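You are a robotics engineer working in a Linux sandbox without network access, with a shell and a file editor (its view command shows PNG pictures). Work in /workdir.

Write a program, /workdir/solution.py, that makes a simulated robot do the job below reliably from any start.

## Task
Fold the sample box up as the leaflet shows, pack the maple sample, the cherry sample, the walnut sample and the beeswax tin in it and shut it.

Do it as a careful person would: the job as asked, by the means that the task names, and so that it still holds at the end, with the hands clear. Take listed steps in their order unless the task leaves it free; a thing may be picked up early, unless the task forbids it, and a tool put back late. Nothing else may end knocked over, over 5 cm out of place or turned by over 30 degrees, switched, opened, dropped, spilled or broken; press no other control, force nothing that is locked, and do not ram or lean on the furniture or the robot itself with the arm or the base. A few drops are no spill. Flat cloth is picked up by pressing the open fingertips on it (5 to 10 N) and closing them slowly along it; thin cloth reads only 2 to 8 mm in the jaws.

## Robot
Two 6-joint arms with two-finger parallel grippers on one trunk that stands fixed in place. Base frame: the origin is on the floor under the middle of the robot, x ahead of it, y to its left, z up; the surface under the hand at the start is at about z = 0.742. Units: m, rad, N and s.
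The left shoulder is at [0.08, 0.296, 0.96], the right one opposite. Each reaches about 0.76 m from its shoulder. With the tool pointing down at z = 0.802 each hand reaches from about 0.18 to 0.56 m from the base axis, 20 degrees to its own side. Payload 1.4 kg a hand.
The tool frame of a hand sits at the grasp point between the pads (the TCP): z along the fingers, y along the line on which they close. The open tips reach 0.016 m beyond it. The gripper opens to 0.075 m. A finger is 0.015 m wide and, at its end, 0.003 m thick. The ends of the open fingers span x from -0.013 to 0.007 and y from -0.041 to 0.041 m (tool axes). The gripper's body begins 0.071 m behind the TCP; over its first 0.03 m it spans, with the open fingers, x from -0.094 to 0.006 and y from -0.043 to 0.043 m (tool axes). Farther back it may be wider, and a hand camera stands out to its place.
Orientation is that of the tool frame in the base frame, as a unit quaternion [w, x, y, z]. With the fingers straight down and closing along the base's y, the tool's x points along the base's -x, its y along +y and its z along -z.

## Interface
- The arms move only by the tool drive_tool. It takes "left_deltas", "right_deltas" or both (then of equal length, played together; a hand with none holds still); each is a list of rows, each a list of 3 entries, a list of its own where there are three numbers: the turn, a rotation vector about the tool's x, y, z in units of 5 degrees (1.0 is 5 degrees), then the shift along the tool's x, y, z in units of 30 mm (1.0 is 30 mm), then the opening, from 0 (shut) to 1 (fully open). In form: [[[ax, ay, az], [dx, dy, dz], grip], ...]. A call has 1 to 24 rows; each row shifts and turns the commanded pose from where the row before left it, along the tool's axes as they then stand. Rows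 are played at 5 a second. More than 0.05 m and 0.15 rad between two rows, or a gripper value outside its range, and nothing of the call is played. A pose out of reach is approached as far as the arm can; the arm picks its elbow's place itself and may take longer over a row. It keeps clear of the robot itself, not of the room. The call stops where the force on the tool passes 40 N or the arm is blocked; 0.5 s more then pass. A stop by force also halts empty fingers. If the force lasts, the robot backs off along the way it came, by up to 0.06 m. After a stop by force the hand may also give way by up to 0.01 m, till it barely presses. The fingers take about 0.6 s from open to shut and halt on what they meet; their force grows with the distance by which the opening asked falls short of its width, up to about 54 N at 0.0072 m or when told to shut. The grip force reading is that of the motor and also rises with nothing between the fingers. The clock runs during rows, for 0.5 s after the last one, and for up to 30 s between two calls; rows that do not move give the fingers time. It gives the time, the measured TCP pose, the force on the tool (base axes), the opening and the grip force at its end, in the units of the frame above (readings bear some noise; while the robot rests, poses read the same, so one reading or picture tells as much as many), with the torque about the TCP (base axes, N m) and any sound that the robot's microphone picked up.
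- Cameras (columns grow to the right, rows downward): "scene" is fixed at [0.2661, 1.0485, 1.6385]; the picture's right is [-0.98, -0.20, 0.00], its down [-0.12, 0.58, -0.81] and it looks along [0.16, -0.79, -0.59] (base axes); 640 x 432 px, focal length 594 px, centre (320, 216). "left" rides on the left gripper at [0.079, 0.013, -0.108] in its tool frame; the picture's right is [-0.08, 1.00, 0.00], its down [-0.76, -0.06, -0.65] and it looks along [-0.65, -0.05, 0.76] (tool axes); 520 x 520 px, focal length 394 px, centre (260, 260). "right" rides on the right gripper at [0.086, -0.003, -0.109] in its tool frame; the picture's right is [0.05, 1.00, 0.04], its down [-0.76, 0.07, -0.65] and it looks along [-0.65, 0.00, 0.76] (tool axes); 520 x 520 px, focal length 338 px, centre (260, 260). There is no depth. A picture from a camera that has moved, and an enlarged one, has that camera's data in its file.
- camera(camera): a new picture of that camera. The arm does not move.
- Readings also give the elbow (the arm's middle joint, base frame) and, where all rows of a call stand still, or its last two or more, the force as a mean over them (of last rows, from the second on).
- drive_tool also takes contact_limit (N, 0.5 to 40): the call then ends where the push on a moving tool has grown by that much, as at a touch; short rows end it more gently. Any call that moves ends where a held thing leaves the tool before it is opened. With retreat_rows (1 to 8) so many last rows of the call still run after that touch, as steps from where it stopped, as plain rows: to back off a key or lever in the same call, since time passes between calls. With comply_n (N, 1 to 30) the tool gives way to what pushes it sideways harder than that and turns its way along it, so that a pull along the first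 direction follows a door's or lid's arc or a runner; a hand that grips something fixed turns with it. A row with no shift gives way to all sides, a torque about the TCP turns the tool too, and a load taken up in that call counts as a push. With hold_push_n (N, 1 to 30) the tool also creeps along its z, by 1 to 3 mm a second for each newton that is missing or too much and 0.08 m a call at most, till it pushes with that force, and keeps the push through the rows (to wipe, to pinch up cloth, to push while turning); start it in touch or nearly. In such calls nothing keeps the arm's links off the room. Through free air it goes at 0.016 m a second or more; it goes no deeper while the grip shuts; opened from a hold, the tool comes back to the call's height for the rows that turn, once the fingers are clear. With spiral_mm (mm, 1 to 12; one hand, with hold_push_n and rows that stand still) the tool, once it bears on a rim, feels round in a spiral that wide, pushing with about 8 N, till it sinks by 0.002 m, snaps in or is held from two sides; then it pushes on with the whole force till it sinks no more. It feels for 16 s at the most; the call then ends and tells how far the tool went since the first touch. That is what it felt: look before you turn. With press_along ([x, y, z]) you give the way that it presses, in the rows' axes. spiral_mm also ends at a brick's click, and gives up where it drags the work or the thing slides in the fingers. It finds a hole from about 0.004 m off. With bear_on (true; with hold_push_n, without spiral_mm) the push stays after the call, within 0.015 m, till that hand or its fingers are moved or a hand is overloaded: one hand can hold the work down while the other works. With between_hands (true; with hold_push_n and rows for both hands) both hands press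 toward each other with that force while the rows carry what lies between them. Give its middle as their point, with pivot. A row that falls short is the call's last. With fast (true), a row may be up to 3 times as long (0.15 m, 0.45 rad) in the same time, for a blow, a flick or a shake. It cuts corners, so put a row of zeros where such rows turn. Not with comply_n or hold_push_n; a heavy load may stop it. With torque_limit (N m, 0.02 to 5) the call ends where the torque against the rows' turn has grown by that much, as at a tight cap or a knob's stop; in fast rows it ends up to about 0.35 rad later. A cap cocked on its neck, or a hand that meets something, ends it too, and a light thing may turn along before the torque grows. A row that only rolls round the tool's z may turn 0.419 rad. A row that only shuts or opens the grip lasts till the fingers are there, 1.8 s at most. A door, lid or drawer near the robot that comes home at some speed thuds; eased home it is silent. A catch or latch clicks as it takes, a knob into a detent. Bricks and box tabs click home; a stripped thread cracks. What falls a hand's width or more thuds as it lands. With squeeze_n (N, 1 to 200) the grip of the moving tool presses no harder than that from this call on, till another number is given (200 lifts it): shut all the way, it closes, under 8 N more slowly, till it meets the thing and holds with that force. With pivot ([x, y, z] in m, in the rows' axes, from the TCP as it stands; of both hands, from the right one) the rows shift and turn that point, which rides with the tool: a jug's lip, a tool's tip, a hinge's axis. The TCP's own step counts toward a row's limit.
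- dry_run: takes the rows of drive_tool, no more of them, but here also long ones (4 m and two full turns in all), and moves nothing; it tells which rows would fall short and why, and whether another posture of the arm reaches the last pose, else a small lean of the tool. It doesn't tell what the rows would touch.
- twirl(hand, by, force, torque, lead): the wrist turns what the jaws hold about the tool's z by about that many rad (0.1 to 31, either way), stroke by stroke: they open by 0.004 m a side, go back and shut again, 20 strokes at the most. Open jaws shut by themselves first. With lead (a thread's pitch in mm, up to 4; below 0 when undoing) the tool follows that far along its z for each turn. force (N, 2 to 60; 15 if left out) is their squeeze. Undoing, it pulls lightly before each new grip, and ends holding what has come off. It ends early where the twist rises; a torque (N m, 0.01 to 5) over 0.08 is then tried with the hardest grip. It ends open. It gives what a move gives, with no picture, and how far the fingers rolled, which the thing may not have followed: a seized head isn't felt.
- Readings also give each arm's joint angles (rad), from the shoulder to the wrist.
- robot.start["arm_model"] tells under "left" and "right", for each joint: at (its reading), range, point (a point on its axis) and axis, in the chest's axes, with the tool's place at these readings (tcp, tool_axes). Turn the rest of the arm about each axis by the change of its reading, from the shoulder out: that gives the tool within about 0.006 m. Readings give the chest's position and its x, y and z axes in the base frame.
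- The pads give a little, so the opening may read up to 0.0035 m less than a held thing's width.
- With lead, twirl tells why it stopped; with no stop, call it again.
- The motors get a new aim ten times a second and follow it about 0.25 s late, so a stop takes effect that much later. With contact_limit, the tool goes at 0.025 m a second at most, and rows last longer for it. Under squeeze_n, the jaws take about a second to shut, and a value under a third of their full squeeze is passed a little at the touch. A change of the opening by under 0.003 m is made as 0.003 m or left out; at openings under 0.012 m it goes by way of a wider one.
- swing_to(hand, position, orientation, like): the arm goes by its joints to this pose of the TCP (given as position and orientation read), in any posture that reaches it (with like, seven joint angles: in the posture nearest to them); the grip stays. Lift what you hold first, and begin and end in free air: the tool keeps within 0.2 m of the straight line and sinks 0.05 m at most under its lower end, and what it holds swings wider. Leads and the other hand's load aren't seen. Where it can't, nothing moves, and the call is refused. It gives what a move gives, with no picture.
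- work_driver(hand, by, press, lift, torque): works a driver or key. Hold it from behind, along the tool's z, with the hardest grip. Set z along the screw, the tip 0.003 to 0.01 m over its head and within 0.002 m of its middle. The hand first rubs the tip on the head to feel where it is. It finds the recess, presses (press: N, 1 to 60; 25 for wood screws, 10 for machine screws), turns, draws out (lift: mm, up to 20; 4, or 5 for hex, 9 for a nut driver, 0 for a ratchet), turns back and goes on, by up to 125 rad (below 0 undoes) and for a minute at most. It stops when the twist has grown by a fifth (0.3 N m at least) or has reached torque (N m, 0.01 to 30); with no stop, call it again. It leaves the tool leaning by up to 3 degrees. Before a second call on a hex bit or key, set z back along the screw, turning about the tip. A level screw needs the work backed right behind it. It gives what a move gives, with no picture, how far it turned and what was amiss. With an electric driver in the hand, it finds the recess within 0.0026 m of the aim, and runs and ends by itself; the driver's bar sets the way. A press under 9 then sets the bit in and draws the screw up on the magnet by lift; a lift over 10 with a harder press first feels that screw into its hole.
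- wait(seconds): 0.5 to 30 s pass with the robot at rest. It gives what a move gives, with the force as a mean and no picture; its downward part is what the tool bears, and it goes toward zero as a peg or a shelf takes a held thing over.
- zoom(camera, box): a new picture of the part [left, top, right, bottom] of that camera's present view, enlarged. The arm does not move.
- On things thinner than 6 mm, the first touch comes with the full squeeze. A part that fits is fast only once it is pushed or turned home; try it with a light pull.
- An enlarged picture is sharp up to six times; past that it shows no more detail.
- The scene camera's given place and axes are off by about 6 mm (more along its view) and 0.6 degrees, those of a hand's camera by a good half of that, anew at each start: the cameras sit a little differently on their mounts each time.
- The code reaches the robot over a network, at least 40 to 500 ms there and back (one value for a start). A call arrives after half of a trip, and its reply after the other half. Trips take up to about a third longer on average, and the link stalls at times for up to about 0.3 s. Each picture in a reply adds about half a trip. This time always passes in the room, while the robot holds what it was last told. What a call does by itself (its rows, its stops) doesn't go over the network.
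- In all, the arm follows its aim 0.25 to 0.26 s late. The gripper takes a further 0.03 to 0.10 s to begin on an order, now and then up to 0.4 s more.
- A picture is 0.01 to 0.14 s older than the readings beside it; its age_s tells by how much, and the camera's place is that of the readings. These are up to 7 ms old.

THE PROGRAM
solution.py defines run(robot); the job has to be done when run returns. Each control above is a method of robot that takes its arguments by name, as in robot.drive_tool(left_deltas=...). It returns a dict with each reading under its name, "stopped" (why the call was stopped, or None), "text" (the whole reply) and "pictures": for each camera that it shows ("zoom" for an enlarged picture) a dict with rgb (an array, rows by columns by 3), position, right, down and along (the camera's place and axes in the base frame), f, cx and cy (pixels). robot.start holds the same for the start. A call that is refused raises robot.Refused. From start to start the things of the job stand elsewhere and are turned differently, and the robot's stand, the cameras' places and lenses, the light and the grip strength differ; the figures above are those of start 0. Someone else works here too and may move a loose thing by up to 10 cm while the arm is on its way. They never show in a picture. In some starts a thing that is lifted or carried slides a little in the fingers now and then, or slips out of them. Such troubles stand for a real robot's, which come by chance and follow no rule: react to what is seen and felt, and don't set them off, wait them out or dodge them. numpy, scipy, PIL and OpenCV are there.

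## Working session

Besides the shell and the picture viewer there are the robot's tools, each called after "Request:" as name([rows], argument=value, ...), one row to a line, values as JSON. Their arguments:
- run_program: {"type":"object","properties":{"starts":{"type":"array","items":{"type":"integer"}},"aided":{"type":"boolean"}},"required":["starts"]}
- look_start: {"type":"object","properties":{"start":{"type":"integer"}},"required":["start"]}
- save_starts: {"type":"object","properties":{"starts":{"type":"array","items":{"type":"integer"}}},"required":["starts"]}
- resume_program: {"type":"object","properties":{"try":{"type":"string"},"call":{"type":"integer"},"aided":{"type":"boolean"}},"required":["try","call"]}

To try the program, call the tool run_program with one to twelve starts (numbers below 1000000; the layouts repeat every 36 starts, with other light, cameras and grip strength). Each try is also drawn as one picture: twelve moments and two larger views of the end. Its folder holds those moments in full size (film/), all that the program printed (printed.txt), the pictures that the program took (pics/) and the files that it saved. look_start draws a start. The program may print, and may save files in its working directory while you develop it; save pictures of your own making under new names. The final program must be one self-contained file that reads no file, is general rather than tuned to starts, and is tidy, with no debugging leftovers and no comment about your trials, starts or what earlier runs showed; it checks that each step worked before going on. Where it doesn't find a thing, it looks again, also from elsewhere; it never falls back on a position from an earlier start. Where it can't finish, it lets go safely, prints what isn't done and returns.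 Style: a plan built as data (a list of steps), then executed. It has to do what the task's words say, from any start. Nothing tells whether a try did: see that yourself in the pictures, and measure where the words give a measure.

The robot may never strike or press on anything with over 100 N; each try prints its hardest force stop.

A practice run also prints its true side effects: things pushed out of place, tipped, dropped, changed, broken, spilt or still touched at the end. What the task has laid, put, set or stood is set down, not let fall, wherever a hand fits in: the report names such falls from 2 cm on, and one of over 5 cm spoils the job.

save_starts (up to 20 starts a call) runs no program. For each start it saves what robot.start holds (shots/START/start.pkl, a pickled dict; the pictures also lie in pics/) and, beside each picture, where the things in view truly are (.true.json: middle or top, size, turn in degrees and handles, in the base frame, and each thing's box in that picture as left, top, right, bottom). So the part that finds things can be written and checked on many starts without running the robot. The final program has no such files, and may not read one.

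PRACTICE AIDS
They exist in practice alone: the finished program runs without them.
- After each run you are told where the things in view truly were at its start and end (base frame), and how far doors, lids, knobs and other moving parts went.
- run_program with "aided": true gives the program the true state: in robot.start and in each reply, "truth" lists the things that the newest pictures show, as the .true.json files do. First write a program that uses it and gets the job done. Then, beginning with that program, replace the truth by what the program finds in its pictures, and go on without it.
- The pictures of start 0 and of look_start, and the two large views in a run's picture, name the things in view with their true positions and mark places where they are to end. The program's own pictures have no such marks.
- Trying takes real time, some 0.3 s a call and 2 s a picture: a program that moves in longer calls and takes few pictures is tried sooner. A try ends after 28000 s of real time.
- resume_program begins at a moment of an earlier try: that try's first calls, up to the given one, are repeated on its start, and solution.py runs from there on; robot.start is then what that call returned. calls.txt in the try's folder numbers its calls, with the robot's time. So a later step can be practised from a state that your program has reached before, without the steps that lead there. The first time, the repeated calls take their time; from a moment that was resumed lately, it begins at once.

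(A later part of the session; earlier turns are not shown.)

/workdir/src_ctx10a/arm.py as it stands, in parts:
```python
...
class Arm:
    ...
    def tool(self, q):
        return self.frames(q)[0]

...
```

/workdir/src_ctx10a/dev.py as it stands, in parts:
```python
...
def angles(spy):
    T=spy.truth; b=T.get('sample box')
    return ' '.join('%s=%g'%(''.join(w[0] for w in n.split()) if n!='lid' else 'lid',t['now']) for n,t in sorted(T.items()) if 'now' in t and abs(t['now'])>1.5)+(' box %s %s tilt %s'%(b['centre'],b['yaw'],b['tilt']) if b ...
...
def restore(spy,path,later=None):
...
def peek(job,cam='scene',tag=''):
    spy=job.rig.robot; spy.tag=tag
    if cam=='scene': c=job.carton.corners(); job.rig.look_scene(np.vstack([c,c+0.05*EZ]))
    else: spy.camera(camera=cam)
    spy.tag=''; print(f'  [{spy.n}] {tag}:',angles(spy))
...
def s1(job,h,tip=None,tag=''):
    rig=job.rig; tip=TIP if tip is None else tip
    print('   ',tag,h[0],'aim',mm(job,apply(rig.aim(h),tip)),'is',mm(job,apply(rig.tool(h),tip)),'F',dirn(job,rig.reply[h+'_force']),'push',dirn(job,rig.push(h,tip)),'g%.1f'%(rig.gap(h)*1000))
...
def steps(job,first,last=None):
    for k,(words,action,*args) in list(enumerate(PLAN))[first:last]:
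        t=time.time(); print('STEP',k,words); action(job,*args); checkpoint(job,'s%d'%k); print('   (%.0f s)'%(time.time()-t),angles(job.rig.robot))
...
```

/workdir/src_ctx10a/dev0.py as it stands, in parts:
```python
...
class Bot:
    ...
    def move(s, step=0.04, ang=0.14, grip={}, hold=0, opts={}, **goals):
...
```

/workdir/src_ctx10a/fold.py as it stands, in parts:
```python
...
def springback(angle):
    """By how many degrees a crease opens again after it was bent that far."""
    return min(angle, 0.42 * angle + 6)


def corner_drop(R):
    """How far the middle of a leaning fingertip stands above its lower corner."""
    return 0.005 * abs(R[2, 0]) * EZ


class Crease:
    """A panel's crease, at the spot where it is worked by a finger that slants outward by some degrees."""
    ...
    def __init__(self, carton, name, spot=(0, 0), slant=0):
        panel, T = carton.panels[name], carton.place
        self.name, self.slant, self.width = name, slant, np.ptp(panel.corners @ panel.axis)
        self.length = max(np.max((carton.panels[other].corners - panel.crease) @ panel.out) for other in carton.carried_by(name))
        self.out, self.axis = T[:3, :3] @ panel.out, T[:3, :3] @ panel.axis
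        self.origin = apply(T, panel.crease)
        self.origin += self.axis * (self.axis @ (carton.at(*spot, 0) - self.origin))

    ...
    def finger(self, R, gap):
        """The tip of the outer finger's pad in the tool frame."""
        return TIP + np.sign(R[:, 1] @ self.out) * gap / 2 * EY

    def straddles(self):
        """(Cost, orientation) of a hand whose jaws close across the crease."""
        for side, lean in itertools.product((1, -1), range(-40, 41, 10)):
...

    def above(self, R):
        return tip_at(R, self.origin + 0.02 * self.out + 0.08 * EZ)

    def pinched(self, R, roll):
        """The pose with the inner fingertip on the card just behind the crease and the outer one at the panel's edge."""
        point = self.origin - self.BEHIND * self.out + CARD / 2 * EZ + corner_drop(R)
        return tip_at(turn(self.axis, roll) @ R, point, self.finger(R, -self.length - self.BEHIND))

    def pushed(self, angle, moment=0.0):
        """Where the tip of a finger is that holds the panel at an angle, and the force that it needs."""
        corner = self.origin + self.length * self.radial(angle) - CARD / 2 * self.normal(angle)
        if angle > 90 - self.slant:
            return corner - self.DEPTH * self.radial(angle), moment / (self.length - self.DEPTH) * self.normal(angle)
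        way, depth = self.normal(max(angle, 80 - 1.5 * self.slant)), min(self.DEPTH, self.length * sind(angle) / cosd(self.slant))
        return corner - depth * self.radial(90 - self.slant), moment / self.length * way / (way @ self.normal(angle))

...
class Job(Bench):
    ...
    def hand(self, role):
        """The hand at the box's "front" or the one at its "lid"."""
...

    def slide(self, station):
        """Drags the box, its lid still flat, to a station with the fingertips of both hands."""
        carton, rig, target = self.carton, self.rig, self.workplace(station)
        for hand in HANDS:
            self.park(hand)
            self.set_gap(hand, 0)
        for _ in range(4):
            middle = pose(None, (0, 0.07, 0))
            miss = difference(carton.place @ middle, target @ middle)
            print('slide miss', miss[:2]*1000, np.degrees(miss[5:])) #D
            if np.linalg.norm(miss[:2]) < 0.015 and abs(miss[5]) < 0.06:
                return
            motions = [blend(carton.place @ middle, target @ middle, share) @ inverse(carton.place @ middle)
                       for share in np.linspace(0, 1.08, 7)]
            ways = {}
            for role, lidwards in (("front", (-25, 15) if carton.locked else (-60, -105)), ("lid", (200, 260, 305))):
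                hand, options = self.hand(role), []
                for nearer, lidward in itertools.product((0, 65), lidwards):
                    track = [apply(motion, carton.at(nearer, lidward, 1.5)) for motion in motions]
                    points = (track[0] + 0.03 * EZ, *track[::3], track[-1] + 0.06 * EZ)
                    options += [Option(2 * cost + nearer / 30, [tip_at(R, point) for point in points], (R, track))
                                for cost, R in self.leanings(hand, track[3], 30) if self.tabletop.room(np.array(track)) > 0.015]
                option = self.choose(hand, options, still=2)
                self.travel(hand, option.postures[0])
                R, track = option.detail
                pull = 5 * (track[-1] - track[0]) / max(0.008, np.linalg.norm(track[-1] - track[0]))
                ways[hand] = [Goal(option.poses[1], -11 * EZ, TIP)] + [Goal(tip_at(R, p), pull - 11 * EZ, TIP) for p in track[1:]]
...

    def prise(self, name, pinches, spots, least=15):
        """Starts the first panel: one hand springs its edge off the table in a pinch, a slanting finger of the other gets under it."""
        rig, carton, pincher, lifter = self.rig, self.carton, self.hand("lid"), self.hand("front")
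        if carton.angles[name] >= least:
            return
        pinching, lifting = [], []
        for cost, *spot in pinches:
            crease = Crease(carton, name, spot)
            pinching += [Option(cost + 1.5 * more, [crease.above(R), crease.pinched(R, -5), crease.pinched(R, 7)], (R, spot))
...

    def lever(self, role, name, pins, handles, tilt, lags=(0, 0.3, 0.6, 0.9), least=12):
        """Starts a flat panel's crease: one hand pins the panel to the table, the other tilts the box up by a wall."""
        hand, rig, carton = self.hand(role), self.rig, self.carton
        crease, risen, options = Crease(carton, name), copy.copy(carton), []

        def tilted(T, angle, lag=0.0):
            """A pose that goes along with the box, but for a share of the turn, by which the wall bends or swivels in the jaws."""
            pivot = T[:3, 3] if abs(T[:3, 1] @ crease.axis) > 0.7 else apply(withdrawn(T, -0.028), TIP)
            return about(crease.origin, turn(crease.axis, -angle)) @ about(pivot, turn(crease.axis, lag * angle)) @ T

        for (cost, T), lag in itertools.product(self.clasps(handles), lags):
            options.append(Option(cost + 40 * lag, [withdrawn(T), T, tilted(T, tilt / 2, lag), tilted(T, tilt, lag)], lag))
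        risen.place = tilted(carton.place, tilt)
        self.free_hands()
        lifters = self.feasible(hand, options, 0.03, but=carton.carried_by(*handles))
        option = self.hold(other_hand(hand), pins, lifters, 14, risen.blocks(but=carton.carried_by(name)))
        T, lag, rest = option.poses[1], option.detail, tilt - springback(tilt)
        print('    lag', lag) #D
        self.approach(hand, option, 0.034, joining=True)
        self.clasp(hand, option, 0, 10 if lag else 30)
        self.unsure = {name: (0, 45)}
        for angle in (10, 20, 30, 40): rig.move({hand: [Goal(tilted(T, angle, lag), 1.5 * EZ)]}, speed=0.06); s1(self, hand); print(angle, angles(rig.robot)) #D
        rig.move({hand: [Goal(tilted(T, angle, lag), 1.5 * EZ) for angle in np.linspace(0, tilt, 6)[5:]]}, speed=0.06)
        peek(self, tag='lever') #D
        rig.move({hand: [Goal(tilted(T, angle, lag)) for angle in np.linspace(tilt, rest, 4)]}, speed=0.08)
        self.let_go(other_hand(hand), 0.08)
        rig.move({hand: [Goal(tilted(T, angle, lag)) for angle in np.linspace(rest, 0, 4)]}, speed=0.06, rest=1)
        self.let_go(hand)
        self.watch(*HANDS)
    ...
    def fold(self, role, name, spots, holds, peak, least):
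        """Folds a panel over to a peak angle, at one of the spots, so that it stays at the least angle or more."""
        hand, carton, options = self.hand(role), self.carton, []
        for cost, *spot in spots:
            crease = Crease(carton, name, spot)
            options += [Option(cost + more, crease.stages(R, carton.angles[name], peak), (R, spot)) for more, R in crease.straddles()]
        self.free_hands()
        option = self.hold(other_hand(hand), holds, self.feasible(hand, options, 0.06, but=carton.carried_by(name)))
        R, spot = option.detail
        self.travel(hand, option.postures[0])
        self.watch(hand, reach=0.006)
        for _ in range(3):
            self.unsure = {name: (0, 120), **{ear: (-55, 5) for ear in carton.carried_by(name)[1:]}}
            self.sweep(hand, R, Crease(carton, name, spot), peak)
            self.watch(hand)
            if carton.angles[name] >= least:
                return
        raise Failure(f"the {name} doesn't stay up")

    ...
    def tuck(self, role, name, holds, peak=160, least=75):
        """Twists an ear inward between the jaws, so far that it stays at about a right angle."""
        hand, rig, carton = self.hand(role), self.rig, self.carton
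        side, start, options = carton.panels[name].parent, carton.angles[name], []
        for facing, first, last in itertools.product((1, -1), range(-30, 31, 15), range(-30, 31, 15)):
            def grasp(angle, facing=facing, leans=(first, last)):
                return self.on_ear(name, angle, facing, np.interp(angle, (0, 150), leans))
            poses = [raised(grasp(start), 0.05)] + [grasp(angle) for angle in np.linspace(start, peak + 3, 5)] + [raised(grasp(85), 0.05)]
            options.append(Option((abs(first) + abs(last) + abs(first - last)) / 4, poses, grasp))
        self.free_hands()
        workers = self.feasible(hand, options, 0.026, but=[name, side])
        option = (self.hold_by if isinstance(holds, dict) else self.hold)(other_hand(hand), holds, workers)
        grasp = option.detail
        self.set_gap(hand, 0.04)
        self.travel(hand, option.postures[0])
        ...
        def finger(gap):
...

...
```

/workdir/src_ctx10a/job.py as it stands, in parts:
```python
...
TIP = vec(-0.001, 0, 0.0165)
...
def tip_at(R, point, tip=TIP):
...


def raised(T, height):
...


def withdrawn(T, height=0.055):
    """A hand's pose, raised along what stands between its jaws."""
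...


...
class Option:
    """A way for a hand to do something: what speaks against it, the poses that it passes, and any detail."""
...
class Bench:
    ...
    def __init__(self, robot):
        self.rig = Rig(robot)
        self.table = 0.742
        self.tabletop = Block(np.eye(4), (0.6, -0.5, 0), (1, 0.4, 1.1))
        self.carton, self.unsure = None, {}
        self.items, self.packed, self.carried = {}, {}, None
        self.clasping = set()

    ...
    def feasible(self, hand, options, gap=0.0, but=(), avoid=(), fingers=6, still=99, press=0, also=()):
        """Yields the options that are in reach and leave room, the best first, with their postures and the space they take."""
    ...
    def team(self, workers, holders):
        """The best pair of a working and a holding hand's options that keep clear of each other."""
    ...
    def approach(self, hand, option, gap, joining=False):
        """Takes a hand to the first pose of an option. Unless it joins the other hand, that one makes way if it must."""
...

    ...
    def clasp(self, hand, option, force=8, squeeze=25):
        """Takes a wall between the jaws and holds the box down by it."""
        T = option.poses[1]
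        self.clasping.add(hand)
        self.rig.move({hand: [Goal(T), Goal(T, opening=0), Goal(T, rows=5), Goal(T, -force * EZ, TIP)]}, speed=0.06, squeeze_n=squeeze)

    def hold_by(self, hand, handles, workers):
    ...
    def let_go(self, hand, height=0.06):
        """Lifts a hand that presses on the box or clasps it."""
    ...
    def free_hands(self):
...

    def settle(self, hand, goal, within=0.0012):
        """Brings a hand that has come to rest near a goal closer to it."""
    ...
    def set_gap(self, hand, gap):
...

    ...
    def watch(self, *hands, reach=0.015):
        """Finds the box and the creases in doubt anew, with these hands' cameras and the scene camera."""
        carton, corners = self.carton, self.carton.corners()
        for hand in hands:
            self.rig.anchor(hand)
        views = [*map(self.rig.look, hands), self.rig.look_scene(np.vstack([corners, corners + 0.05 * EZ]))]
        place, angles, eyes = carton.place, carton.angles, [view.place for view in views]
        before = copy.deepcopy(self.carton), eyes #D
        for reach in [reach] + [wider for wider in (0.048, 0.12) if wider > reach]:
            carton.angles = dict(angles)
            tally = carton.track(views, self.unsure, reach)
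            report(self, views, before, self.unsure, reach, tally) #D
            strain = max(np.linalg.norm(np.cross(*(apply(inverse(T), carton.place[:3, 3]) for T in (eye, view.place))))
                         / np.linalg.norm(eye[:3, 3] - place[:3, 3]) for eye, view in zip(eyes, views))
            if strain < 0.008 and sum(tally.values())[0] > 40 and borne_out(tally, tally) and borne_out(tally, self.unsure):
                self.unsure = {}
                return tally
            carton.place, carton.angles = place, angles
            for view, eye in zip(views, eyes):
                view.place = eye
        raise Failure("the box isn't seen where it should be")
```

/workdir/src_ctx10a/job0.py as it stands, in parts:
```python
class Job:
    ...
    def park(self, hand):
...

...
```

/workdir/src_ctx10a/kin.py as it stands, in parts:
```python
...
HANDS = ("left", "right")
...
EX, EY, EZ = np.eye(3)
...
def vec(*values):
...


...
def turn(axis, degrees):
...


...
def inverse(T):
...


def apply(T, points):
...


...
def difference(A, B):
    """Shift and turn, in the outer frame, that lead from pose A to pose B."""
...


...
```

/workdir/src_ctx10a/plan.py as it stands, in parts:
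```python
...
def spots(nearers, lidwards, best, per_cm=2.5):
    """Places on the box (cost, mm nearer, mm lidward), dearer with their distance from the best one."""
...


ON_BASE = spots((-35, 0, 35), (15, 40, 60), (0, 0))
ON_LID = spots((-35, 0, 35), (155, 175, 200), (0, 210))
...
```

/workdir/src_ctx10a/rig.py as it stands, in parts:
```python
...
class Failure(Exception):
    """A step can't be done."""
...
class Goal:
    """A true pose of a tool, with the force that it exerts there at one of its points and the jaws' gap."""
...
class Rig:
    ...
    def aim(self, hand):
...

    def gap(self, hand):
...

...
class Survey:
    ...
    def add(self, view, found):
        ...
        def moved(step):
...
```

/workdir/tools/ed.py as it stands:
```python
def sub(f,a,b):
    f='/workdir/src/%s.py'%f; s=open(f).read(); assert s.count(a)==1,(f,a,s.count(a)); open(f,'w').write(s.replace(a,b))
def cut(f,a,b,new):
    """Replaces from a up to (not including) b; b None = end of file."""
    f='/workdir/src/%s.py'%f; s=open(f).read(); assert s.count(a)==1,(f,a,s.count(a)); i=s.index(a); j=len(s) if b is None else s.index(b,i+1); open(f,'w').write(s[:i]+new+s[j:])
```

```bash
cd /workdir && for r in runs/07[7-9]* runs/08* runs/09[0-2]*; do echo "== $r"; grep -E "^ +pry|STEP|work cost|watch .*(ns|fs|wt)=" $r/printed.txt | cut -c1-130 | head -14; done 2>/dev/null | head -120
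```

```text
== runs/077_start39
STEP 4 fold up the near side
     pry slipped
  [178] watch ns=12(10.4)[60/64] fit 291/304 moved [0. 0.] 0.2 err [-6.  0.  3.] tilt 0
  [191] watch ns=65(65.9)[56/76] nfe=1(-0.2)[4/4] nbe=0(-0.2)[15/17] fit 257/288 moved [10. -3.] 4.9 err [-6.  2.  3.] tilt 0
  [209] watch ns=46(47.1)[59/79] nfe=0(-0.2)[8/9] nbe=-2(-0.2)[24/27] fit 283/318 moved [ 4. -2.] 1.6 err [-6.  0.  3.] tilt 0
  [223] watch ns=68(68.9)[59/79] nfe=-1(-1.1)[8/8] nbe=-1(-1.1)[14/16] fit 270/303 moved [ 3. -0.] 1.6 err [-5.  1.  3.] tilt 0
  [243] watch ns=36(36.8)[53/55] nfe=-4(-0.7)[8/12] nbe=-1(-0.7)[23/27] fit 287/307 moved [ 2. -1.] 0.9 err [-5.  0.  3.] tilt 0
  [251] watch ns=34(34.3)[77/79] nfe=-3(-0.6)[13/13] nbe=-1(-0.6)[24/27] fit 319/335 moved [-1.  1.] 0.0 err [-6.  1.  3.] tilt 0
    t=time.time(); print('STEP',k,words); action(job,*args); checkpoint(job,'s%d'%k); print('   (%.0f s)'%(time.time()-t),angles(j
== runs/078_start39
== runs/079_start39
STEP 4 fold up the near side
   work cost 17 room 0.92 at (122 -68 0) lean 10 z (-5 17) q (19 7 137 34 79 107) q3>103 
  [176] watch ns=1(0.0)[26/26] fit 374/379 moved [0. 1.] 0.0 err [-6. -1.  3.] tilt 0
  [182] watch ns=1(0.0)[26/26] fit 371/376 moved [ 0. -0.] 0.0 err [-6. -1.  3.] tilt 0
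  [188] watch ns=1(0.0)[26/26] fit 375/379 moved [-0.  0.] 0.0 err [-6. -1.  3.] tilt 0
  [194] watch ns=1(0.0)[26/26] fit 372/376 moved [ 0. -0.] 0.0 err [-6. -1.  3.] tilt 0
     pry 0.0494 [ 97.4 -70.5   4. ] 0.041 18.6 [40.9, 0.0, 0.0]
  [201] watch ns=15(15.5)[26/26] fit 360/365 moved [1. 0.] 0.2 err [-5. -1.  3.] tilt 0
  [220] watch ns=86(87.1)[34/42] nfe=-16(-16.5)[25/28] nbe=-15(-17.2)[10/19] fit 344/378 moved [3. 1.] 1.4 err [-6. -1.  3.] tilt 
STEP 5 fold up the far side
   work cost 28 room 0.92 at (-122 -68 0) lean 10 z (5 17) q (11 58 56 65 79 98) q3>54 
     pry 0.0506 [-85.6 -72.1  -3.9] 0.043 0.0 [7.0, 0.0, 0.0]
  [235] watch fs=10(7.0)[72/72] fit 422/464 moved [-0.  0.] -0.2 err [-6. -0.  3.] tilt 0
  [244] watch fs=12(8.4)[77/77] ffe=-1(0.0)[30/36] fbe=0(0.0)[46/46] fit 389/426 moved [-7. -1.] -2.5 err [-5. -1.  3.] tilt 0
== runs/080_start39
STEP 4 fold up the near side
   work cost 17 room 0.92 at (116 -68 1) lean 10 z (-5 17) q (18 8 136 34 79 107) q3>101 
     pry [ 82.  -75.1   0.1] 0.0552 0.0 [12.5, 0.0, 0.0]
  [177] watch ns=12(12.5)[26/26] fit 363/372 moved [ 1. -1.] 0.3 err [-5. -2.  3.] tilt 0
  [185] watch ns=77(13.6)[11/35] nfe=-28(-0.0)[0/18] nbe=-43(0.0)[7/21] fit 329/410 moved [1. 8.] 12.4 err [-42. -13.   3.] tilt 0
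  [193] watch ns=17(13.6)[30/30] nfe=2(-0.0)[20/20] nbe=-0(0.0)[30/31] fit 386/394 moved [34. 12.] 0.7 err [-8. -1.  3.] tilt 0
  [201] watch ns=15(13.3)[34/34] nfe=-1(-0.0)[21/21] nbe=0(0.0)[30/30] fit 420/423 moved [18. 10.] 7.6 err [-5. -1.  3.] tilt 0
  [209] watch ns=19(16.4)[40/40] nfe=0(-0.0)[18/18] nbe=-1(-0.0)[28/28] fit 452/461 moved [19. 16.] 11.1 err [-6. -2.  3.] tilt 0
  [224] watch ns=71(70.7)[42/49] nfe=-0(-0.8)[2/2] nbe=-1(-1.0)[9/17] fit 417/438 moved [7. 8.] 6.1 err [-6. -1.  3.] tilt 0
    t=time.time(); print('STEP',k,words); action(job,*args); checkpoint(job,'s%d'%k); print('   (%.0f s)'%(time.time()-t),angles(j
== runs/081_start39
STEP 4 fold up the near side
   work cost 17 room 0.92 at (116 -68 1) lean 10 z (-5 17) q (18 8 136 34 79 107) q3>101 
     pry [ 82.  -74.5  -0.6] 0.055 0.1 [16.0, 0.0, 0.0]
  [177] watch ns=16(16.0)[26/26] fit 356/365 moved [1. 1.] 0.3 err [-5. -1.  3.] tilt 0
     pry slipped
  [188] watch ns=17(16.3)[26/26] fit 356/363 moved [-0. -0.] -0.0 err [-5. -0.  3.] tilt 0
  [204] watch ns=85(86.2)[18/34] nfe=-18(-18.2)[28/32] nbe=-19(-18.7)[14/27] fit 334/381 moved [2. 0.] 1.0 err [-6. -1.  3.] tilt 
STEP 5 fold up the far side
   work cost 22 room 0.92 at (-116 -68 1) lean 10 z (5 17) q (11 55 60 63 79 98) q3>59 
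     pry [-75.7 -69.3  -4.6] 0.0547 0.0 [0.0, 0.0, 0.0]
  [220] watch fs=1(0.0)[39/39] fit 393/426 moved [ 0. -0.] -0.1 err [-5. -1.  3.] tilt 0
     pry [-75.1 -72.6  -4.4] 0.0545 0.0 [0.0, 0.0, 0.0]
  [228] watch fs=2(0.0)[39/39] fit 387/425 moved [-0.  0.] -0.1 err [-6. -1.  3.] tilt 0
     pry [-73.6 -71.3  -4.8] 0.0547 0.1 [0.4, 0.0, 0.0]
== runs/082_start39
== runs/083_start39
STEP 5 fold up the far side
   work cost 22 room 0.92 at (-116 -68 1) lean 10 z (5 17) q (11 55 60 63 79 98) q3>59 
     pry [-78.3 -70.3  -5.2] 0.0516 0.0 [0.0, 0.0, 0.0]
  [220] watch fs=1(0.0)[39/39] fit 390/420 moved [-1.  0.] -0.4 err [-6. -2.  3.] tilt 0
     pry [-78.1 -70.9  -5.3] 0.0535 0.1 [0.0, 0.0, 0.0]
  [228] watch fs=1(0.0)[39/39] fit 384/416 moved [-1. -0.] -0.4 err [-5. -2.  3.] tilt 0
     pry [-72.4 -72.7  -5.4] 0.054 0.1 [0.1, 0.0, 0.0]
  [236] watch fs=1(0.1)[40/40] fit 383/415 moved [-5. -0.] -1.7 err [-6. -1.  3.] tilt 0
     pry [-76.9 -70.7  -5.1] 0.0502 0.0 [0.0, 0.0, 0.0]
  [244] watch fs=1(0.0)[40/40] fit 377/406 moved [-1. -0.] -0.5 err [-6. -1.  3.] tilt 0
     pry [-73.8 -71.7  -5.4] 0.0509 0.1 [0.9, 0.0, 0.0]
  [252] watch fs=2(0.9)[40/40] fit 385/410 moved [-2. -0.] -0.9 err [-6. -1.  3.] tilt 0
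     pry slipped
  [263] watch fs=1(0.0)[40/40] fit 388/409 moved [-2.  0.] -0.8 err [-6. -1.  3.] tilt 0
== runs/084_start39
== runs/085_start39
== runs/086_start39
== runs/087_start39
== runs/088_start39
== runs/089_start39
== runs/090_start39
== runs/091_start39
   work cost 49 room 0.91 at (124 -68 7) lean 25 z (-24 34) q (14 -4 152 14 72 102) q3>151  
== runs/092_start39
   work cost 49 room 0.91 at (124 -68 7) lean 25 z (-24 34) q (14 -4 152 14 72 102) q3>151  
```

```bash
cd /workdir
python3 - <<'E'
exec(open('tools/ed.py').read())
cut('fold','    def prise(','    def lever(','''    def prise(self, name, firsts, seconds, least=13):
        """Starts the first panel: one hand springs its edge off the table in a pinch, so that the other gets a deeper bite."""
        rig, carton, starter, finisher = self.rig, self.carton, self.hand("lid"), self.hand("front")
        if carton.angles[name] >= least:
            return

        def options(spots, roll):
            for cost, *spot in spots:
                crease = Crease(carton, name, spot)
                yield from (Option(cost + more, [crease.above(R), crease.pinched(R, -5), crease.pinched(R, roll)], (R, spot))
                            for more, R in crease.straddles() if R[2, 0] < (0.4 if roll > 10 else 1))

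        self.free_hands()
        second, first = self.team(self.feasible(finisher, options(seconds, 30), 0.07, press=22),
                                  self.feasible(starter, options(firsts, 6), 0.063, press=22))
        self.approach(starter, first, 0.063)
        self.approach(finisher, second, 0.07, joining=True)
        self.watch(*HANDS, reach=0.006)
        self.unsure = {name: (0, 50)}
        (R, start), (S, finish) = ((option.detail[0], Crease(carton, name, option.detail[1])) for option in (first, second))
        push = self.feel_edge(starter, R, start)
        rig.move({starter: [start.pinching(R, -4.5, push=push, press=10), start.pinching(R, -3.5)]})
        s1(self, starter, start.finger(R, start.span), 'pressed'); print(angles(rig.robot)) #D
        self.bite(starter, R, start, -3.5, start.span - 0.0032)
        rig.move({starter: [start.pinching(R, roll) for roll in (0, 3, 6)]})
        print('     sprung', rig.gap(starter), rig.reply[starter+'_gripper_force'], angles(rig.robot)) #D
        finish.origin += finish.out * (finish.out @ (start.origin - finish.origin))
        rig.move({finisher: [Goal(raised(finish.pinched(S, -1), 0.02)), Goal(finish.pinched(S, -1)), finish.pinching(S, -1, push=0)]}, speed=0.06)
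        s1(self, finisher, finish.finger(S, -rig.gap(finisher)), 'pressed'); print(angles(rig.robot)) #D
        self.bite(finisher, S, finish, -1, finish.span)
        peek(self, finisher, 'bitten') #D
        rig.move({starter: start.pinching(R, 6, 0.072, 0), finisher: finish.pinching(S, 0)})
        self.let_go(starter, 0.08)
        print('     alone', rig.gap(finisher), rig.reply[finisher+'_gripper_force'], angles(rig.robot)) #D
        rig.move({finisher: [finish.pinching(S, roll) for roll in range(2, 31, 4)]})
        print('     peak', rig.gap(finisher), rig.reply[finisher+'_gripper_force'], angles(rig.robot)); s1(self, finisher, finish.finger(S, -rig.gap(finisher))) #D
        rig.move({finisher: [*(finish.pinching(S, roll) for roll in (22, 14, 6)), finish.pinching(S, 6, 0.072, 0)]})
        self.let_go(finisher, 0.08)
        self.watch(*HANDS, reach=0.03)
        if carton.angles[name] < least:
            raise Failure(f"the {name} doesn't come off the table")

    def feel_edge(self, hand, R, crease):
        """Sets the outer fingertip on the table and slides it in till it shoves a flat panel's edge. Gives the push that this took."""
        rig, tip, tipped, push = self.rig, crease.finger(R, crease.span), turn(crease.axis, -6) @ R, 1.5
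        edge = crease.pushed(0)[0] + corner_drop(R)
        over = Goal(tip_at(tipped, edge + 0.008 * (crease.out + EZ), tip))
        rig.move({hand: over}, speed=0.08)
        self.settle(hand, over, 0.002)
        for step in (0.008, 0.003, 0.003, 0.003, 0.003):
            rig.move({hand: Goal(raised(rig.aim(hand), -step))}, speed=0.04, rest=2)
            s1(self, hand, tip, 'touch') #D
            if rig.push(hand, tip)[2] < -1.8:
                break
        inside = vec(*(edge - 0.005 * crease.out)[:2], apply(rig.tool(hand), tip)[2])
        for _ in range(8):
            rig.move({hand: Goal(tip_at(tipped, inside, tip), -2 * EZ - push * crease.out, tip, rows=2)}, speed=0.02, rest=1)
            s1(self, hand, tip, 'edge %.1f' % push) #D
            if (apply(rig.tool(hand), tip) - inside) @ crease.out < 0.0015:
                break
            push += 0.6
        crease.origin += (np.eye(3) - np.outer(crease.axis, crease.axis)) @ (apply(rig.tool(hand), tip) - edge)
        return push

    def bite(self, hand, R, crease, roll, gap):
        """Closes the jaws of a pinching hand step by step, till they squeeze the panel."""
        for closer in np.arange(3) * 0.0032:
            self.rig.move({hand: crease.pinching(R, roll, gap - closer)}, rest=1)
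            print('     bite', self.rig.gap(hand), self.rig.reply[hand+'_gripper_force'], angles(self.rig.robot)) #D
            if self.rig.reply[hand + "_gripper_force"] > 9:
                return

''')
sub('fold','''    def pushed(self, angle, moment=0.0):''','''    def pinching(self, R, roll, opening=None, push=4, press=23):
        return Goal(self.pinched(R, roll), -press * EZ - push * self.out, self.finger(R, -self.span), opening, 2)

    def pushed(self, angle, moment=0.0):''')
sub('fold','self.finger(R, -self.length - self.BEHIND))','self.finger(R, -self.span))')
sub('fold','''        self.out, self.axis = T''','''        self.span = self.length + self.BEHIND
        self.out, self.axis = T''')
E
./mk c1
```

```text
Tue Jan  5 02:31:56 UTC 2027
```

Request:
resume_program(try="094_start39", call=172, aided=true)

```text
start 39: the program ran to its end; ended at 633 s after 85 calls; force stops 0; side effects: none; picture: runs/097_start39/film.png
truly, at the start (base frame, m): sample box middle [0.487, -0.193, 0.746], turned 19.0 degrees; maple sample middle [0.481, 0.333, 0.754], turned 123.0 degrees; sample box inside top [0.486, -0.191, 0.748], turned 19.0 degrees; cherry sample middle [0.578, 0.221, 0.754], turned -177.0 degrees; walnut sample middle [0.741, 0.145, 0.754], turned -32.0 degrees; beeswax tin middle [0.567, -0.548, 0.755], turned 15.0 degrees; sample box left side middle [0.371, -0.233, 0.746], turned to 0.0 degrees (shut 90.0, open 0.0); sample box left front ear middle [0.406, -0.335, 0.746], turned to -0.0 degrees (shut 90.0, open 0.0); sample box left back ear middle [0.336, -0.132, 0.746], turned to 0.0 degrees (shut 90.0, open 0.0); sample box front wall middle [0.522, -0.295, 0.746], turned to -0.0 degrees (shut 90.0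, open 0.0); sample box back wall middle [0.452, -0.092, 0.746], turned to -0.0 degrees (shut 90.0, open 0.0); sample box wall top middle [0.531, -0.322, 0.746], turned to -0.0 degrees (shut 90.0, open 0.0); sample box left lid wing middle [0.312, -0.029, 0.746], turned to 0.0 degrees (shut 90.0, open 0.0); sample box inner wall middle [0.54, -0.349, 0.746], turned to -0.0 degrees (shut 90.0, open 0.0); sample box lid middle [0.418, 0.005, 0.746], turned to 0.0 degrees (shut 90.0, open 0.0); sample box right side middle [0.602, -0.153, 0.746], turned to 0.0 degrees (shut 90.0, open 0.0)
truly, at the end (base frame, m): sample box middle [0.399, -0.068, 0.746], turned 2.0 degrees; maple sample middle [0.336, 0.431, 0.754], turned -180.0 degrees; sample box inside top [0.399, -0.066, 0.748], turned 2.0 degrees; cherry sample middle [0.346, 0.501, 0.754], turned 180.0 degrees; walnut sample middle [0.474, 0.433, 0.754], turned 1.0 degrees; sample box left front ear middle [0.302, -0.179, 0.772], turned to -6.4 degrees (shut 90.0, open 0.0); sample box right side middle [0.521, -0.064, 0.752], turned to 13.2 degrees (shut 90.0, open 0.0); sample box left side middle [0.301, -0.071, 0.772], turned to 86.3 degrees (shut 90.0, open 0.0); sample box right back ear middle [0.517, 0.043, 0.752], turned to 0.1 degrees (shut 90.0, open 0.0); sample box front wall middle [0.403, -0.175, 0.746], turned to 0.0 degrees (shut 90.0, open 0.0); sample box wall top middle [0.404, -0.204, 0.746], turned to 0.1 degrees (shut 90.0, open 0.0); sample box right front ear middle [0.524, -0.171, 0.752], turned to 0.0 degrees (shut 90.0, open 0.0); sample box inner wall middle [0.405, -0.232, 0.746], turned to -0.0 degrees (shut 90.0, open 0.0); sample box back wall middle [0.395, 0.039, 0.746],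 turned to -0.0 degrees (shut 90.0, open 0.0); sample box left back ear middle [0.287, 0.033, 0.771], turned to -22.2 degrees (shut 90.0, open 0.0); sample box right lid wing middle [0.503, 0.148, 0.747], turned to 1.4 degrees (shut 90.0, open 0.0)
truly, parts that move: sample box left side turns from 90 (shut) to 0 (open) degrees: 0 at the start, 0 to 151.4 on the way, 86.3 at the end; sample box left front ear turns from 90 (shut) to 0 (open) degrees: -0 at the start, -40.1 to 0.6 on the way, -6.4 at the end; sample box left back ear turns from 90 (shut) to 0 (open) degrees: 0 at the start, -46.5 to 0 on the way, -22.2 at the end; sample box front wall turns from 90 (shut) to 0 (open) degrees: -0 at the start, -0 to -0 on the way, 0 at the end; sample box back wall turns from 90 (shut) to 0 (open) degrees: -0 at the start, -0 to 8.6 on the way, -0 at the end; sample box wall top turns from 90 (shut) to 0 (open) degrees: -0 at the start, -0 to 0.1 on the way, 0.1 at the end; sample box left lid wing turns from 90 (shut) to 0 (open) degrees: 0 at the start, 0 to 0.1 on the way, 0.1 at the end; sample box inner wall turns from 90 (shut) to 0 (open) degrees: -0 at the start, -0 to -0 on the way, -0 at the end
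44] fit 431/486 moved [-1.  2.] 0.5 err [-6.  0.  3.] tilt 0
CHECKPOINT lever call 257 clock 631.5
```

```bash
cd /workdir && ./out 80 200
```

```text
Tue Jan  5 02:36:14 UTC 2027
/workdir/runs/097_start39
   work cost 29 room 0.66 at (116 -68 0) lean 21 z (-8 34) q (10 16 126 35 69 99) q3>95  
   hold cost 31 room 1.00 at (116 64 1) lean 30 z (-8 -50) q (44 23 111 20 68 -43) q3>110 apart 34 total 60 
  [180] watch  fit 566/574 moved [-2.  1.] 0.0 err [-6. -1.  3.] tilt 0
    touch l aim [155.5  64.    1. ] is [156.3  64.2   1.9] F [0.3 0.9 2.3] push [-0.1 -0.2 -0.4] g62.9
    touch l aim [155.5  64.   -2. ] is [156.2  64.2   1.5] F [-1.4  0.5  3.1] push [-0.3 -1.4 -2.4] g62.9
    edge 1.5 l aim [142.5  64.    1.5] is [148.7  66.8   1.4] F [2.9 1.4 2.9] push [-2.4 -1.1 -3.8] g63.1
    edge 2.1 l aim [142.5  64.    1.5] is [143.   67.8   1.3] F [2.  0.6 3.8] push [-2.2 -1.3 -3.5] g63.1
    pressed l aim [142.8  64.1   0.4] is [147.9  67.   -0.1] F [ 1.2 -1.2 23.7] push [  2.1   1.  -20.3] g62.9
 box [0.463, -0.068, 0.746] 2.0 tilt 0
     bite 0.0622 13.3  box [0.463, -0.068, 0.746] 2.0 tilt 0
     sprung 0.0617 11.7 ls=9.8 box [0.463, -0.069, 0.746] 2.0 tilt 0
    pressed r aim [ 76.6 -68.    3.3] is [ 80.3 -71.5   1.1] F [ 1.3  0.  23.3] push [  0.    0.4 -23.3] g69.8
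ls=9.7 box [0.463, -0.069, 0.746] 2.0 tilt 0
     bite 0.0636 0.0 ls=9.7 box [0.463, -0.069, 0.746] 2.0 tilt 0
     bite 0.0629 14.0 ls=9.6 box [0.463, -0.069, 0.746] 1.0 tilt 0
  [192] bitten: ls=9.6 box [0.463, -0.069, 0.746] 1.0 tilt 0
     alone 0.0626 13.1 ls=10.6 box [0.463, -0.069, 0.746] 1.0 tilt 0
     peak 0.06 0.0 ls=43.3 box [0.464, -0.069, 0.746] 2.0 tilt 0
     r aim [ 81.3 -68.    4. ] is [ 76.7 -69.6   3. ] F [ 8.4  0.6 23.4] push [ -3.5   0.6 -23. ] g60.0
  [200] watch ns=15(15.6)[82/82] fit 548/557 moved [ 4. -1.] -0.6 err [-7. -3.  3.] tilt 0
CHECKPOINT prised call 200 clock 476.7
   work cost 14 room 1.00 at (121 -68 -1) lean 10 z (0 17) q (16 15 122 40 79 105) q3>108  
   hold cost 26 room 1.00 at (0 40 2) lean 20 z (-11 -32) q (33 54 71 35 77 37) q3>67 apart 34 total 39 
  [206] watch  fit 379/384 moved [1. 2.] -0.0 err [-6. -1.  3.] tilt 0
    60 r aim [123.6 -68.   30.3] is [128.  -69.   28.4] F [ 4.7  0.2 -1.9] push [-4.1 -0.1  1. ] g45.8
  [219] peak: lbe=-46.5 lfe=-40.1 ls=151.4 box [0.465, -0.067, 0.746] 2.0 tilt 0
  [222] watch ns=87(87.8)[46/50] nfe=-18(-18.6)[29/32] nbe=-22(-22.2)[17/29] fit 370/395 moved [1. 1.] 0.8 err [-5. -1.  3.] tilt 0
CHECKPOINT near call 222 clock 535.8
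slide miss [-62.   -1.8] [-2.2]
   right cost 0 room 1.00 at (-0 -105 2) lean 0 z (-0 0) q (17 54 69 57 89 -1) q3>69  
   left cost 0 room 1.00 at (-0 200 2) lean 0 z (-0 0) q (24 51 73 52 89 -5) q3>73  
    lags [array([-0.9, -1.4, -0. ]), array([14. , -0.2,  0. ])]
    lags [array([-0.8, -1.3, -0. ]), array([13.6, -1.7,  0. ])]
    lags [array([-0.7, -1.4, -0. ]), array([12.8, -2.3,  0. ])]
   right cost 14 room 1.00 at (105 -31 166) lean 0 z (-0 0) q (34 29 79 72 89 -13) q3>79  
  [238] watch  fit 501/557 moved [-1.  0.] 1.4 err [-4. -2.  3.] tilt 0
slide miss [ 2.9 -0.4] [-1.4]
CHECKPOINT front call 238 clock 577.4
   work cost 33 room 1.00 at (98 -62 28) lean 11 z (-6 17) q (21 3 136 33 81 110) q3>89  0.6
   hold cost 17 room 1.00 at (-128 30 2) lean 20 z (-27 -21) q (32 57 66 33 87 83) q3>63 apart 34 total 50 
    lag 0.6
     r aim [ 93.4 -62.   61.5] is [ 93.4 -62.9  61.1] F [ 0.9  0.3 -4.1] push [-0.4  0.7  0.2] g2.6
10 bw=2.9 lbe=-22.2 ls=81 rs=10 box [0.4, -0.068, 0.764] 2.0 tilt 10
     r aim [ 82.8 -62.   93.9] is [ 83.6 -62.3  93.4] F [ 2.3 -0.6 -2.2] push [-0.1  0.2  1.3] g2.6
20 bw=5.2 lbe=-22.2 ls=74.9 rs=18.9 box [0.404, -0.068, 0.78] 2.0 tilt 20
     r aim [ 66.6 -62.  124.2] is [ 68.8 -63.2 123.5] F [ 7.3  0.4 -3. ] push [-0.1  0.2  0.9] g2.9
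30 bw=7.4 lbe=-22.2 ls=69.2 rs=26.4 box [0.411, -0.068, 0.797] 2.0 tilt 29
     r aim [ 45.4 -62.  151.4] is [ 50.4 -63.1 149.5] F [ 3.9 -1.  -3.3] push [-0.6 -0.1  1.6] g2.6
40 bw=8.3 lbe=-22.2 ls=66.6 rs=29.9 box [0.419, -0.068, 0.812] 2.0 tilt 37
  [250] lever: bw=8.6 lbe=-22.2 ls=65.2 rs=31.1 box [0.424, -0.068, 0.82] 2.0 tilt 42
  [257] watch nfe=-16(-6.4)[2/18] fs=15(13.2)[44/44] fit 431/486 moved [-1.  2.] 0.5 err [-6.  0.  3.] tilt 0
CHECKPOINT lever call 257 clock 631.5
```

```bash
cd /workdir
python3 - <<'E'
exec(open('tools/ed.py').read())
sub('fold','''        rig.move({finisher: [finish.pinching(S, roll) for roll in range(2, 31, 4)]})
''','''        tighter = rig.arms[finisher].grip * 0.075 - 0.0032
        rig.move({finisher: [finish.pinching(S, roll, tighter if roll > 17 else None) for roll in range(2, 35, 4)]})
''')
sub('fold','for roll in (22, 14, 6)), finish.pinching(S, 6, 0.072, 0)]','for roll in (26, 18, 12)), finish.pinching(S, 9, 0.072, 0)]')
sub('fold','options(seconds, 30)','options(seconds, 34)')
sub('fold','''        self.watch(*HANDS, reach=0.006)
        self.unsure = {name: (0, 50)}''','''        self.recheck(*HANDS)
        self.unsure = {name: (0, 50)}''')
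s=open('src/fold.py').read(); open('src/fold.py','w').write(s.replace('self.watch(hand, reach=0.006)','self.recheck(hand)'))
sub('fold','''        crease, risen, options = Crease(carton, name), copy.copy(carton), []
''','''        crease, risen, options = Crease(carton, name), copy.copy(carton), []
        if carton.angles[name] >= least:
            return
''')
sub('fold','lifters, 14, risen','lifters, 27, risen')
sub('fold','''        hand, carton, options = self.hand(role), self.carton, []
        for cost, *spot in spots:''','''        hand, carton, options = self.hand(role), self.carton, []
        if carton.angles[name] >= least:
            return
        for cost, *spot in spots:''')
sub('fold','''        side, start, options = carton.panels[name].parent, carton.angles[name], []
''','''        side, start, options = carton.panels[name].parent, carton.angles[name], []
        if start >= least:
            return
''')
sub('fold','''        for hand in HANDS:
            self.park(hand)
            self.set_gap(hand, 0)
        for _ in range(4):
''','''        self.station = station
        for _ in range(4):
''')
sub('fold','''            ways = {}
''','''            ways = {}
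            for hand in HANDS:
                self.park(hand)
                self.set_gap(hand, 0)
''')
sub('job','''        self.carton, self.unsure = None, {}
''','''        self.carton, self.station, self.unsure = None, None, {}
''')
sub('job','''        T = option.poses[1]
        self.clasping.add(hand)
        self.rig.move({hand: [Goal(T), Goal(T, opening=0), Goal(T, rows=5), Goal(T, -force * EZ, TIP)]}, speed=0.06, squeeze_n=squeeze)
''','''        T = self.recheck(hand) @ option.poses[1]
        self.clasping.add(hand)
        self.rig.move({hand: [Goal(withdrawn(T, 0.035)), Goal(T), Goal(T, opening=0), Goal(T, rows=5), Goal(T, -force * EZ, TIP)]},
                      speed=0.06, squeeze_n=squeeze)
        return T
''')
sub('job','''        raise Failure("the box isn't seen where it should be")
''','''        raise Failure("the box isn't seen where it should be")

    def recheck(self, *hands):
        """Makes sure that the box is still about where the hands were sent. Gives the way that it has moved."""
        before = self.carton.place
        self.watch(*hands, reach=0.006)
        if np.linalg.norm(difference(before, self.carton.place) * (1, 1, 0, 0, 0, 0.15)) > 0.02:
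            raise Failure("the box has been moved")
        return self.carton.place @ inverse(before)
''')
sub('fold','''        T, lag, rest = option.poses[1], option.detail, tilt - springback(tilt)
''','''        lag, rest = option.detail, tilt - springback(tilt)
''')
sub('fold','''        self.clasp(hand, option, 0, 10 if lag else 30)
''','''        T, crease = self.clasp(hand, option, 0, 10 if lag else 30), Crease(carton, name)
''')
cut('plan','ON_BASE =',None,'''def walls(names, alongs, best):
    """Places at which to clasp these walls, in mm along them."""
    across = {"near side": 96.5, "far side": -96.5, "front wall": -78}
    return {name: [(abs(along - best) / 10, *((along, across[name]) if name == "front wall" else (across[name], along)))
                   for along in alongs] for name in names}


SIDES = ("near side", "far side")
ON_BASE = spots((-35, 0, 35), (15, 40, 60), (0, 0))
ON_LID = spots((-35, 0, 35), (155, 175, 200), (0, 210))
ALONG_MIDDLE = spots((0,), (50, 110, 160, 210), (0, 50), 0.4)
ALONG_SIDE = spots((0,), (-68, -45, -20), (0, 0), 1.5)
ALONG_WING = spots((0,), (235, 252), (0, 225), 1.5)
ALONG_FLAP = spots((-40, 0, 40), (300,), (0, 300), 1.5)

# Each step: what it does, the method that does it, and that method's arguments.
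PLAN = [
    ("find the blank and the things to pack", Job.look_around),
    ("set the things to pack aside", Job.clear_bench),
    ("bring the blank within reach", Job.slide, "first"),
    ("measure the arms against the blank", Job.recalibrate),
    ("start the near side", Job.prise, "near side", spots((0,), (45, 64), (0, 50), 1), spots((0,), (-68, -50), (0, -50), 1)),
    ("fold up the near side", Job.fold, "front", "near side", ALONG_SIDE, ON_BASE, 157, 78),
    ("draw the blank nearer", Job.slide, "front"),
    ("start the far side", Job.lever, "front", "far side", spots((-120, -128), (30, 50, 68), (-110, 30), 3),
     walls(["near side"], (-62, -40, -20), 0), 46),
    ("fold up the far side", Job.fold, "front", "far side", ALONG_SIDE, ON_BASE, 166, 84),
    ("set the near side upright", Job.fold, "front", "near side", ALONG_SIDE, ON_BASE, 160, 84),
    ("turn in the far front ear", Job.tuck, "front", "far front ear", ALONG_MIDDLE),
    ("turn in the near front ear", Job.tuck, "front", "near front ear", ALONG_MIDDLE),
    ("start the front wall", Job.lever, "lid", "wall top", spots((-40, 0, 40), (-138,), (0, -138), 1), walls(SIDES, (0, 20, 40, 62), 20), 50),
    ("roll the front wall over the ears and lock it", Job.roll_front, ON_BASE),
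    ("bring the lid within reach", Job.slide, "back"),
    ("turn in the far back ear", Job.tuck, "lid", "far back ear", walls(["near side", "front wall"], (-45, -20), 0)),
    ("turn in the near back ear", Job.tuck, "lid", "near back ear", walls(["far side", "front wall"], (-45, -20), 0)),
    ("start the flap", Job.lever, "front", "flap", spots((-40, 0, 40), (304, 312), (0, 300), 1), walls(SIDES, (-30, 0, 30, 55), 30), 42),
    ("start the near wing", Job.lever, "front", "near wing", spots((114, 122), (200, 225, 250), (105, 215), 2),
     walls(["far side"], (-45, -20, 10, 40), 20), 50),
    ("start the far wing", Job.lever, "front", "far wing", spots((-114, -122), (200, 225, 250), (-105, 215), 2),
     walls(["near side", "front wall"], (-45, 0, 45), 45), 50),
    ("fold in the near wing", Job.fold, "lid", "near wing", ALONG_WING, ON_LID, 177, 88),
    ("fold in the far wing", Job.fold, "lid", "far wing", ALONG_WING, ON_LID, 177, 88),
    ("fold in the flap", Job.fold, "lid", "flap", ALONG_FLAP, ON_LID, 135, 62),
    ("start the back wall", Job.lever, "front", "back wall", spots((-40, 0, 40), (112, 120), (0, 105), 1), walls(SIDES, (-55, -30), -55), 50),
]
''')
E
cat > exp/c2.py <<'E'


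def main(spy):
  job=restore(spy,'097/front'); steps(job,7,14)
E
./mk c2
```

```text
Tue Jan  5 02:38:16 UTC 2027
```

Request:
resume_program(try="097_start39", call=238, aided=true)

```text
start 39: the program ran to its end; ended at 910 s after 122 calls; force stops 0; side effects: sample box is still touched; sample box inner is still touched; picture: runs/098_start39/film.png
truly, at the start (base frame, m): sample box middle [0.487, -0.193, 0.746], turned 19.0 degrees; maple sample middle [0.481, 0.333, 0.754], turned 123.0 degrees; sample box inside top [0.486, -0.191, 0.748], turned 19.0 degrees; cherry sample middle [0.578, 0.221, 0.754], turned -177.0 degrees; walnut sample middle [0.741, 0.145, 0.754], turned -32.0 degrees; beeswax tin middle [0.567, -0.548, 0.755], turned 15.0 degrees; sample box left side middle [0.371, -0.233, 0.746], turned to 0.0 degrees (shut 90.0, open 0.0); sample box left front ear middle [0.406, -0.335, 0.746], turned to -0.0 degrees (shut 90.0, open 0.0); sample box left back ear middle [0.336, -0.132, 0.746], turned to 0.0 degrees (shut 90.0, open 0.0); sample box front wall middle [0.522, -0.295, 0.746], turned to -0.0 degrees (shut 90.0, open 0.0); sample box back wall middle [0.452, -0.092, 0.746], turned to -0.0 degrees (shut 90.0, open 0.0); sample box wall top middle [0.531, -0.322, 0.746], turned to -0.0 degrees (shut 90.0, open 0.0); sample box left lid wing middle [0.312, -0.029, 0.746], turned to 0.0 degrees (shut 90.0, open 0.0); sample box inner wall middle [0.54, -0.349, 0.746], turned to -0.0 degrees (shut 90.0, open 0.0); sample box lid middle [0.418, 0.005, 0.746], turned to 0.0 degrees (shut 90.0, open 0.0); sample box right side middle [0.602, -0.153, 0.746], turned to 0.0 degrees (shut 90.0, open 0.0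)
truly, at the end (base frame, m): sample box middle [0.394, -0.072, 0.746], turned 1.0 degrees; maple sample middle [0.336, 0.431, 0.754], turned -180.0 degrees; sample box inside top [0.394, -0.07, 0.748], turned 1.0 degrees; cherry sample middle [0.346, 0.501, 0.754], turned 180.0 degrees; walnut sample middle [0.474, 0.433, 0.754], turned 1.0 degrees; beeswax tin middle [0.322, -0.375, 0.755], turned 16.0 degrees; sample box wall top middle [0.395, -0.154, 0.801], turned to 16.9 degrees (shut 90.0, open 0.0); sample box inner wall middle [0.395, -0.133, 0.788], turned to 113.7 degrees (shut 90.0, open 0.0); sample box front wall middle [0.395, -0.154, 0.772], turned to 89.1 degrees (shut 90.0, open 0.0); sample box back wall middle [0.393, 0.035, 0.746], turned to 0.0 degrees (shut 90.0, open 0.0); sample box left front ear middle [0.325, -0.151, 0.775], turned to 89.5 degrees (shut 90.0, open 0.0); sample box right front ear middle [0.465, -0.15, 0.775], turned to 89.5 degrees (shut 90.0, open 0.0); sample box right side middle [0.493, -0.071, 0.772], turned to 84.3 degrees (shut 90.0, open 0.0); sample box left side middle [0.295, -0.073, 0.772], turned to 84.2 degrees (shut 90.0, open 0.0); sample box left back ear middle [0.285, 0.032, 0.771], turned to -16.8 degrees (shut 90.0, open 0.0); sample box right back ear middle [0.504, 0.033, 0.771], turned to -24.9 degrees (shut 90.0, open 0.0)
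truly, parts that move: sample box left side turns from 90 (shut) to 0 (open) degrees: 0 at the start, 0 to 151.4 on the way, 84.2 at the end; sample box left front ear turns from 90 (shut) to 0 (open) degrees: -0 at the start, -40.1 to 154.8 on the way, 89.5 at the end; sample box left back ear turns from 90 (shut) to 0 (open) degrees: 0 at the start, -46.5 to 0 on the way, -16.8 at the end; sample box front wall turns from 90 (shut) to 0 (open) degrees: -0 at the start, -1.9 to 90.8 on the way, 89.1 at the end; sample box back wall turns from 90 (shut) to 0 (open) degrees: -0 at the start, -1.6 to 13.9 on the way, 0 at the end; sample box wall top turns from 90 (shut) to 0 (open) degrees: -0 at the start, -0.2 to 21.3 on the way, 16.9 at the end; sample box left lid wing turns from 90 (shut) to 0 (open) degrees: 0 at the start, 0 to 0.1 on the way, 0.1 at the end; sample box inner wall turns from 90 (shut) to 0 (open) degrees: -0 at the start, -0 to 113.9 on the way, 113.7 at the end
1, in play
    raise Halt("an arm was stopped on its way")
sol.Halt: an arm was stopped on its way
```

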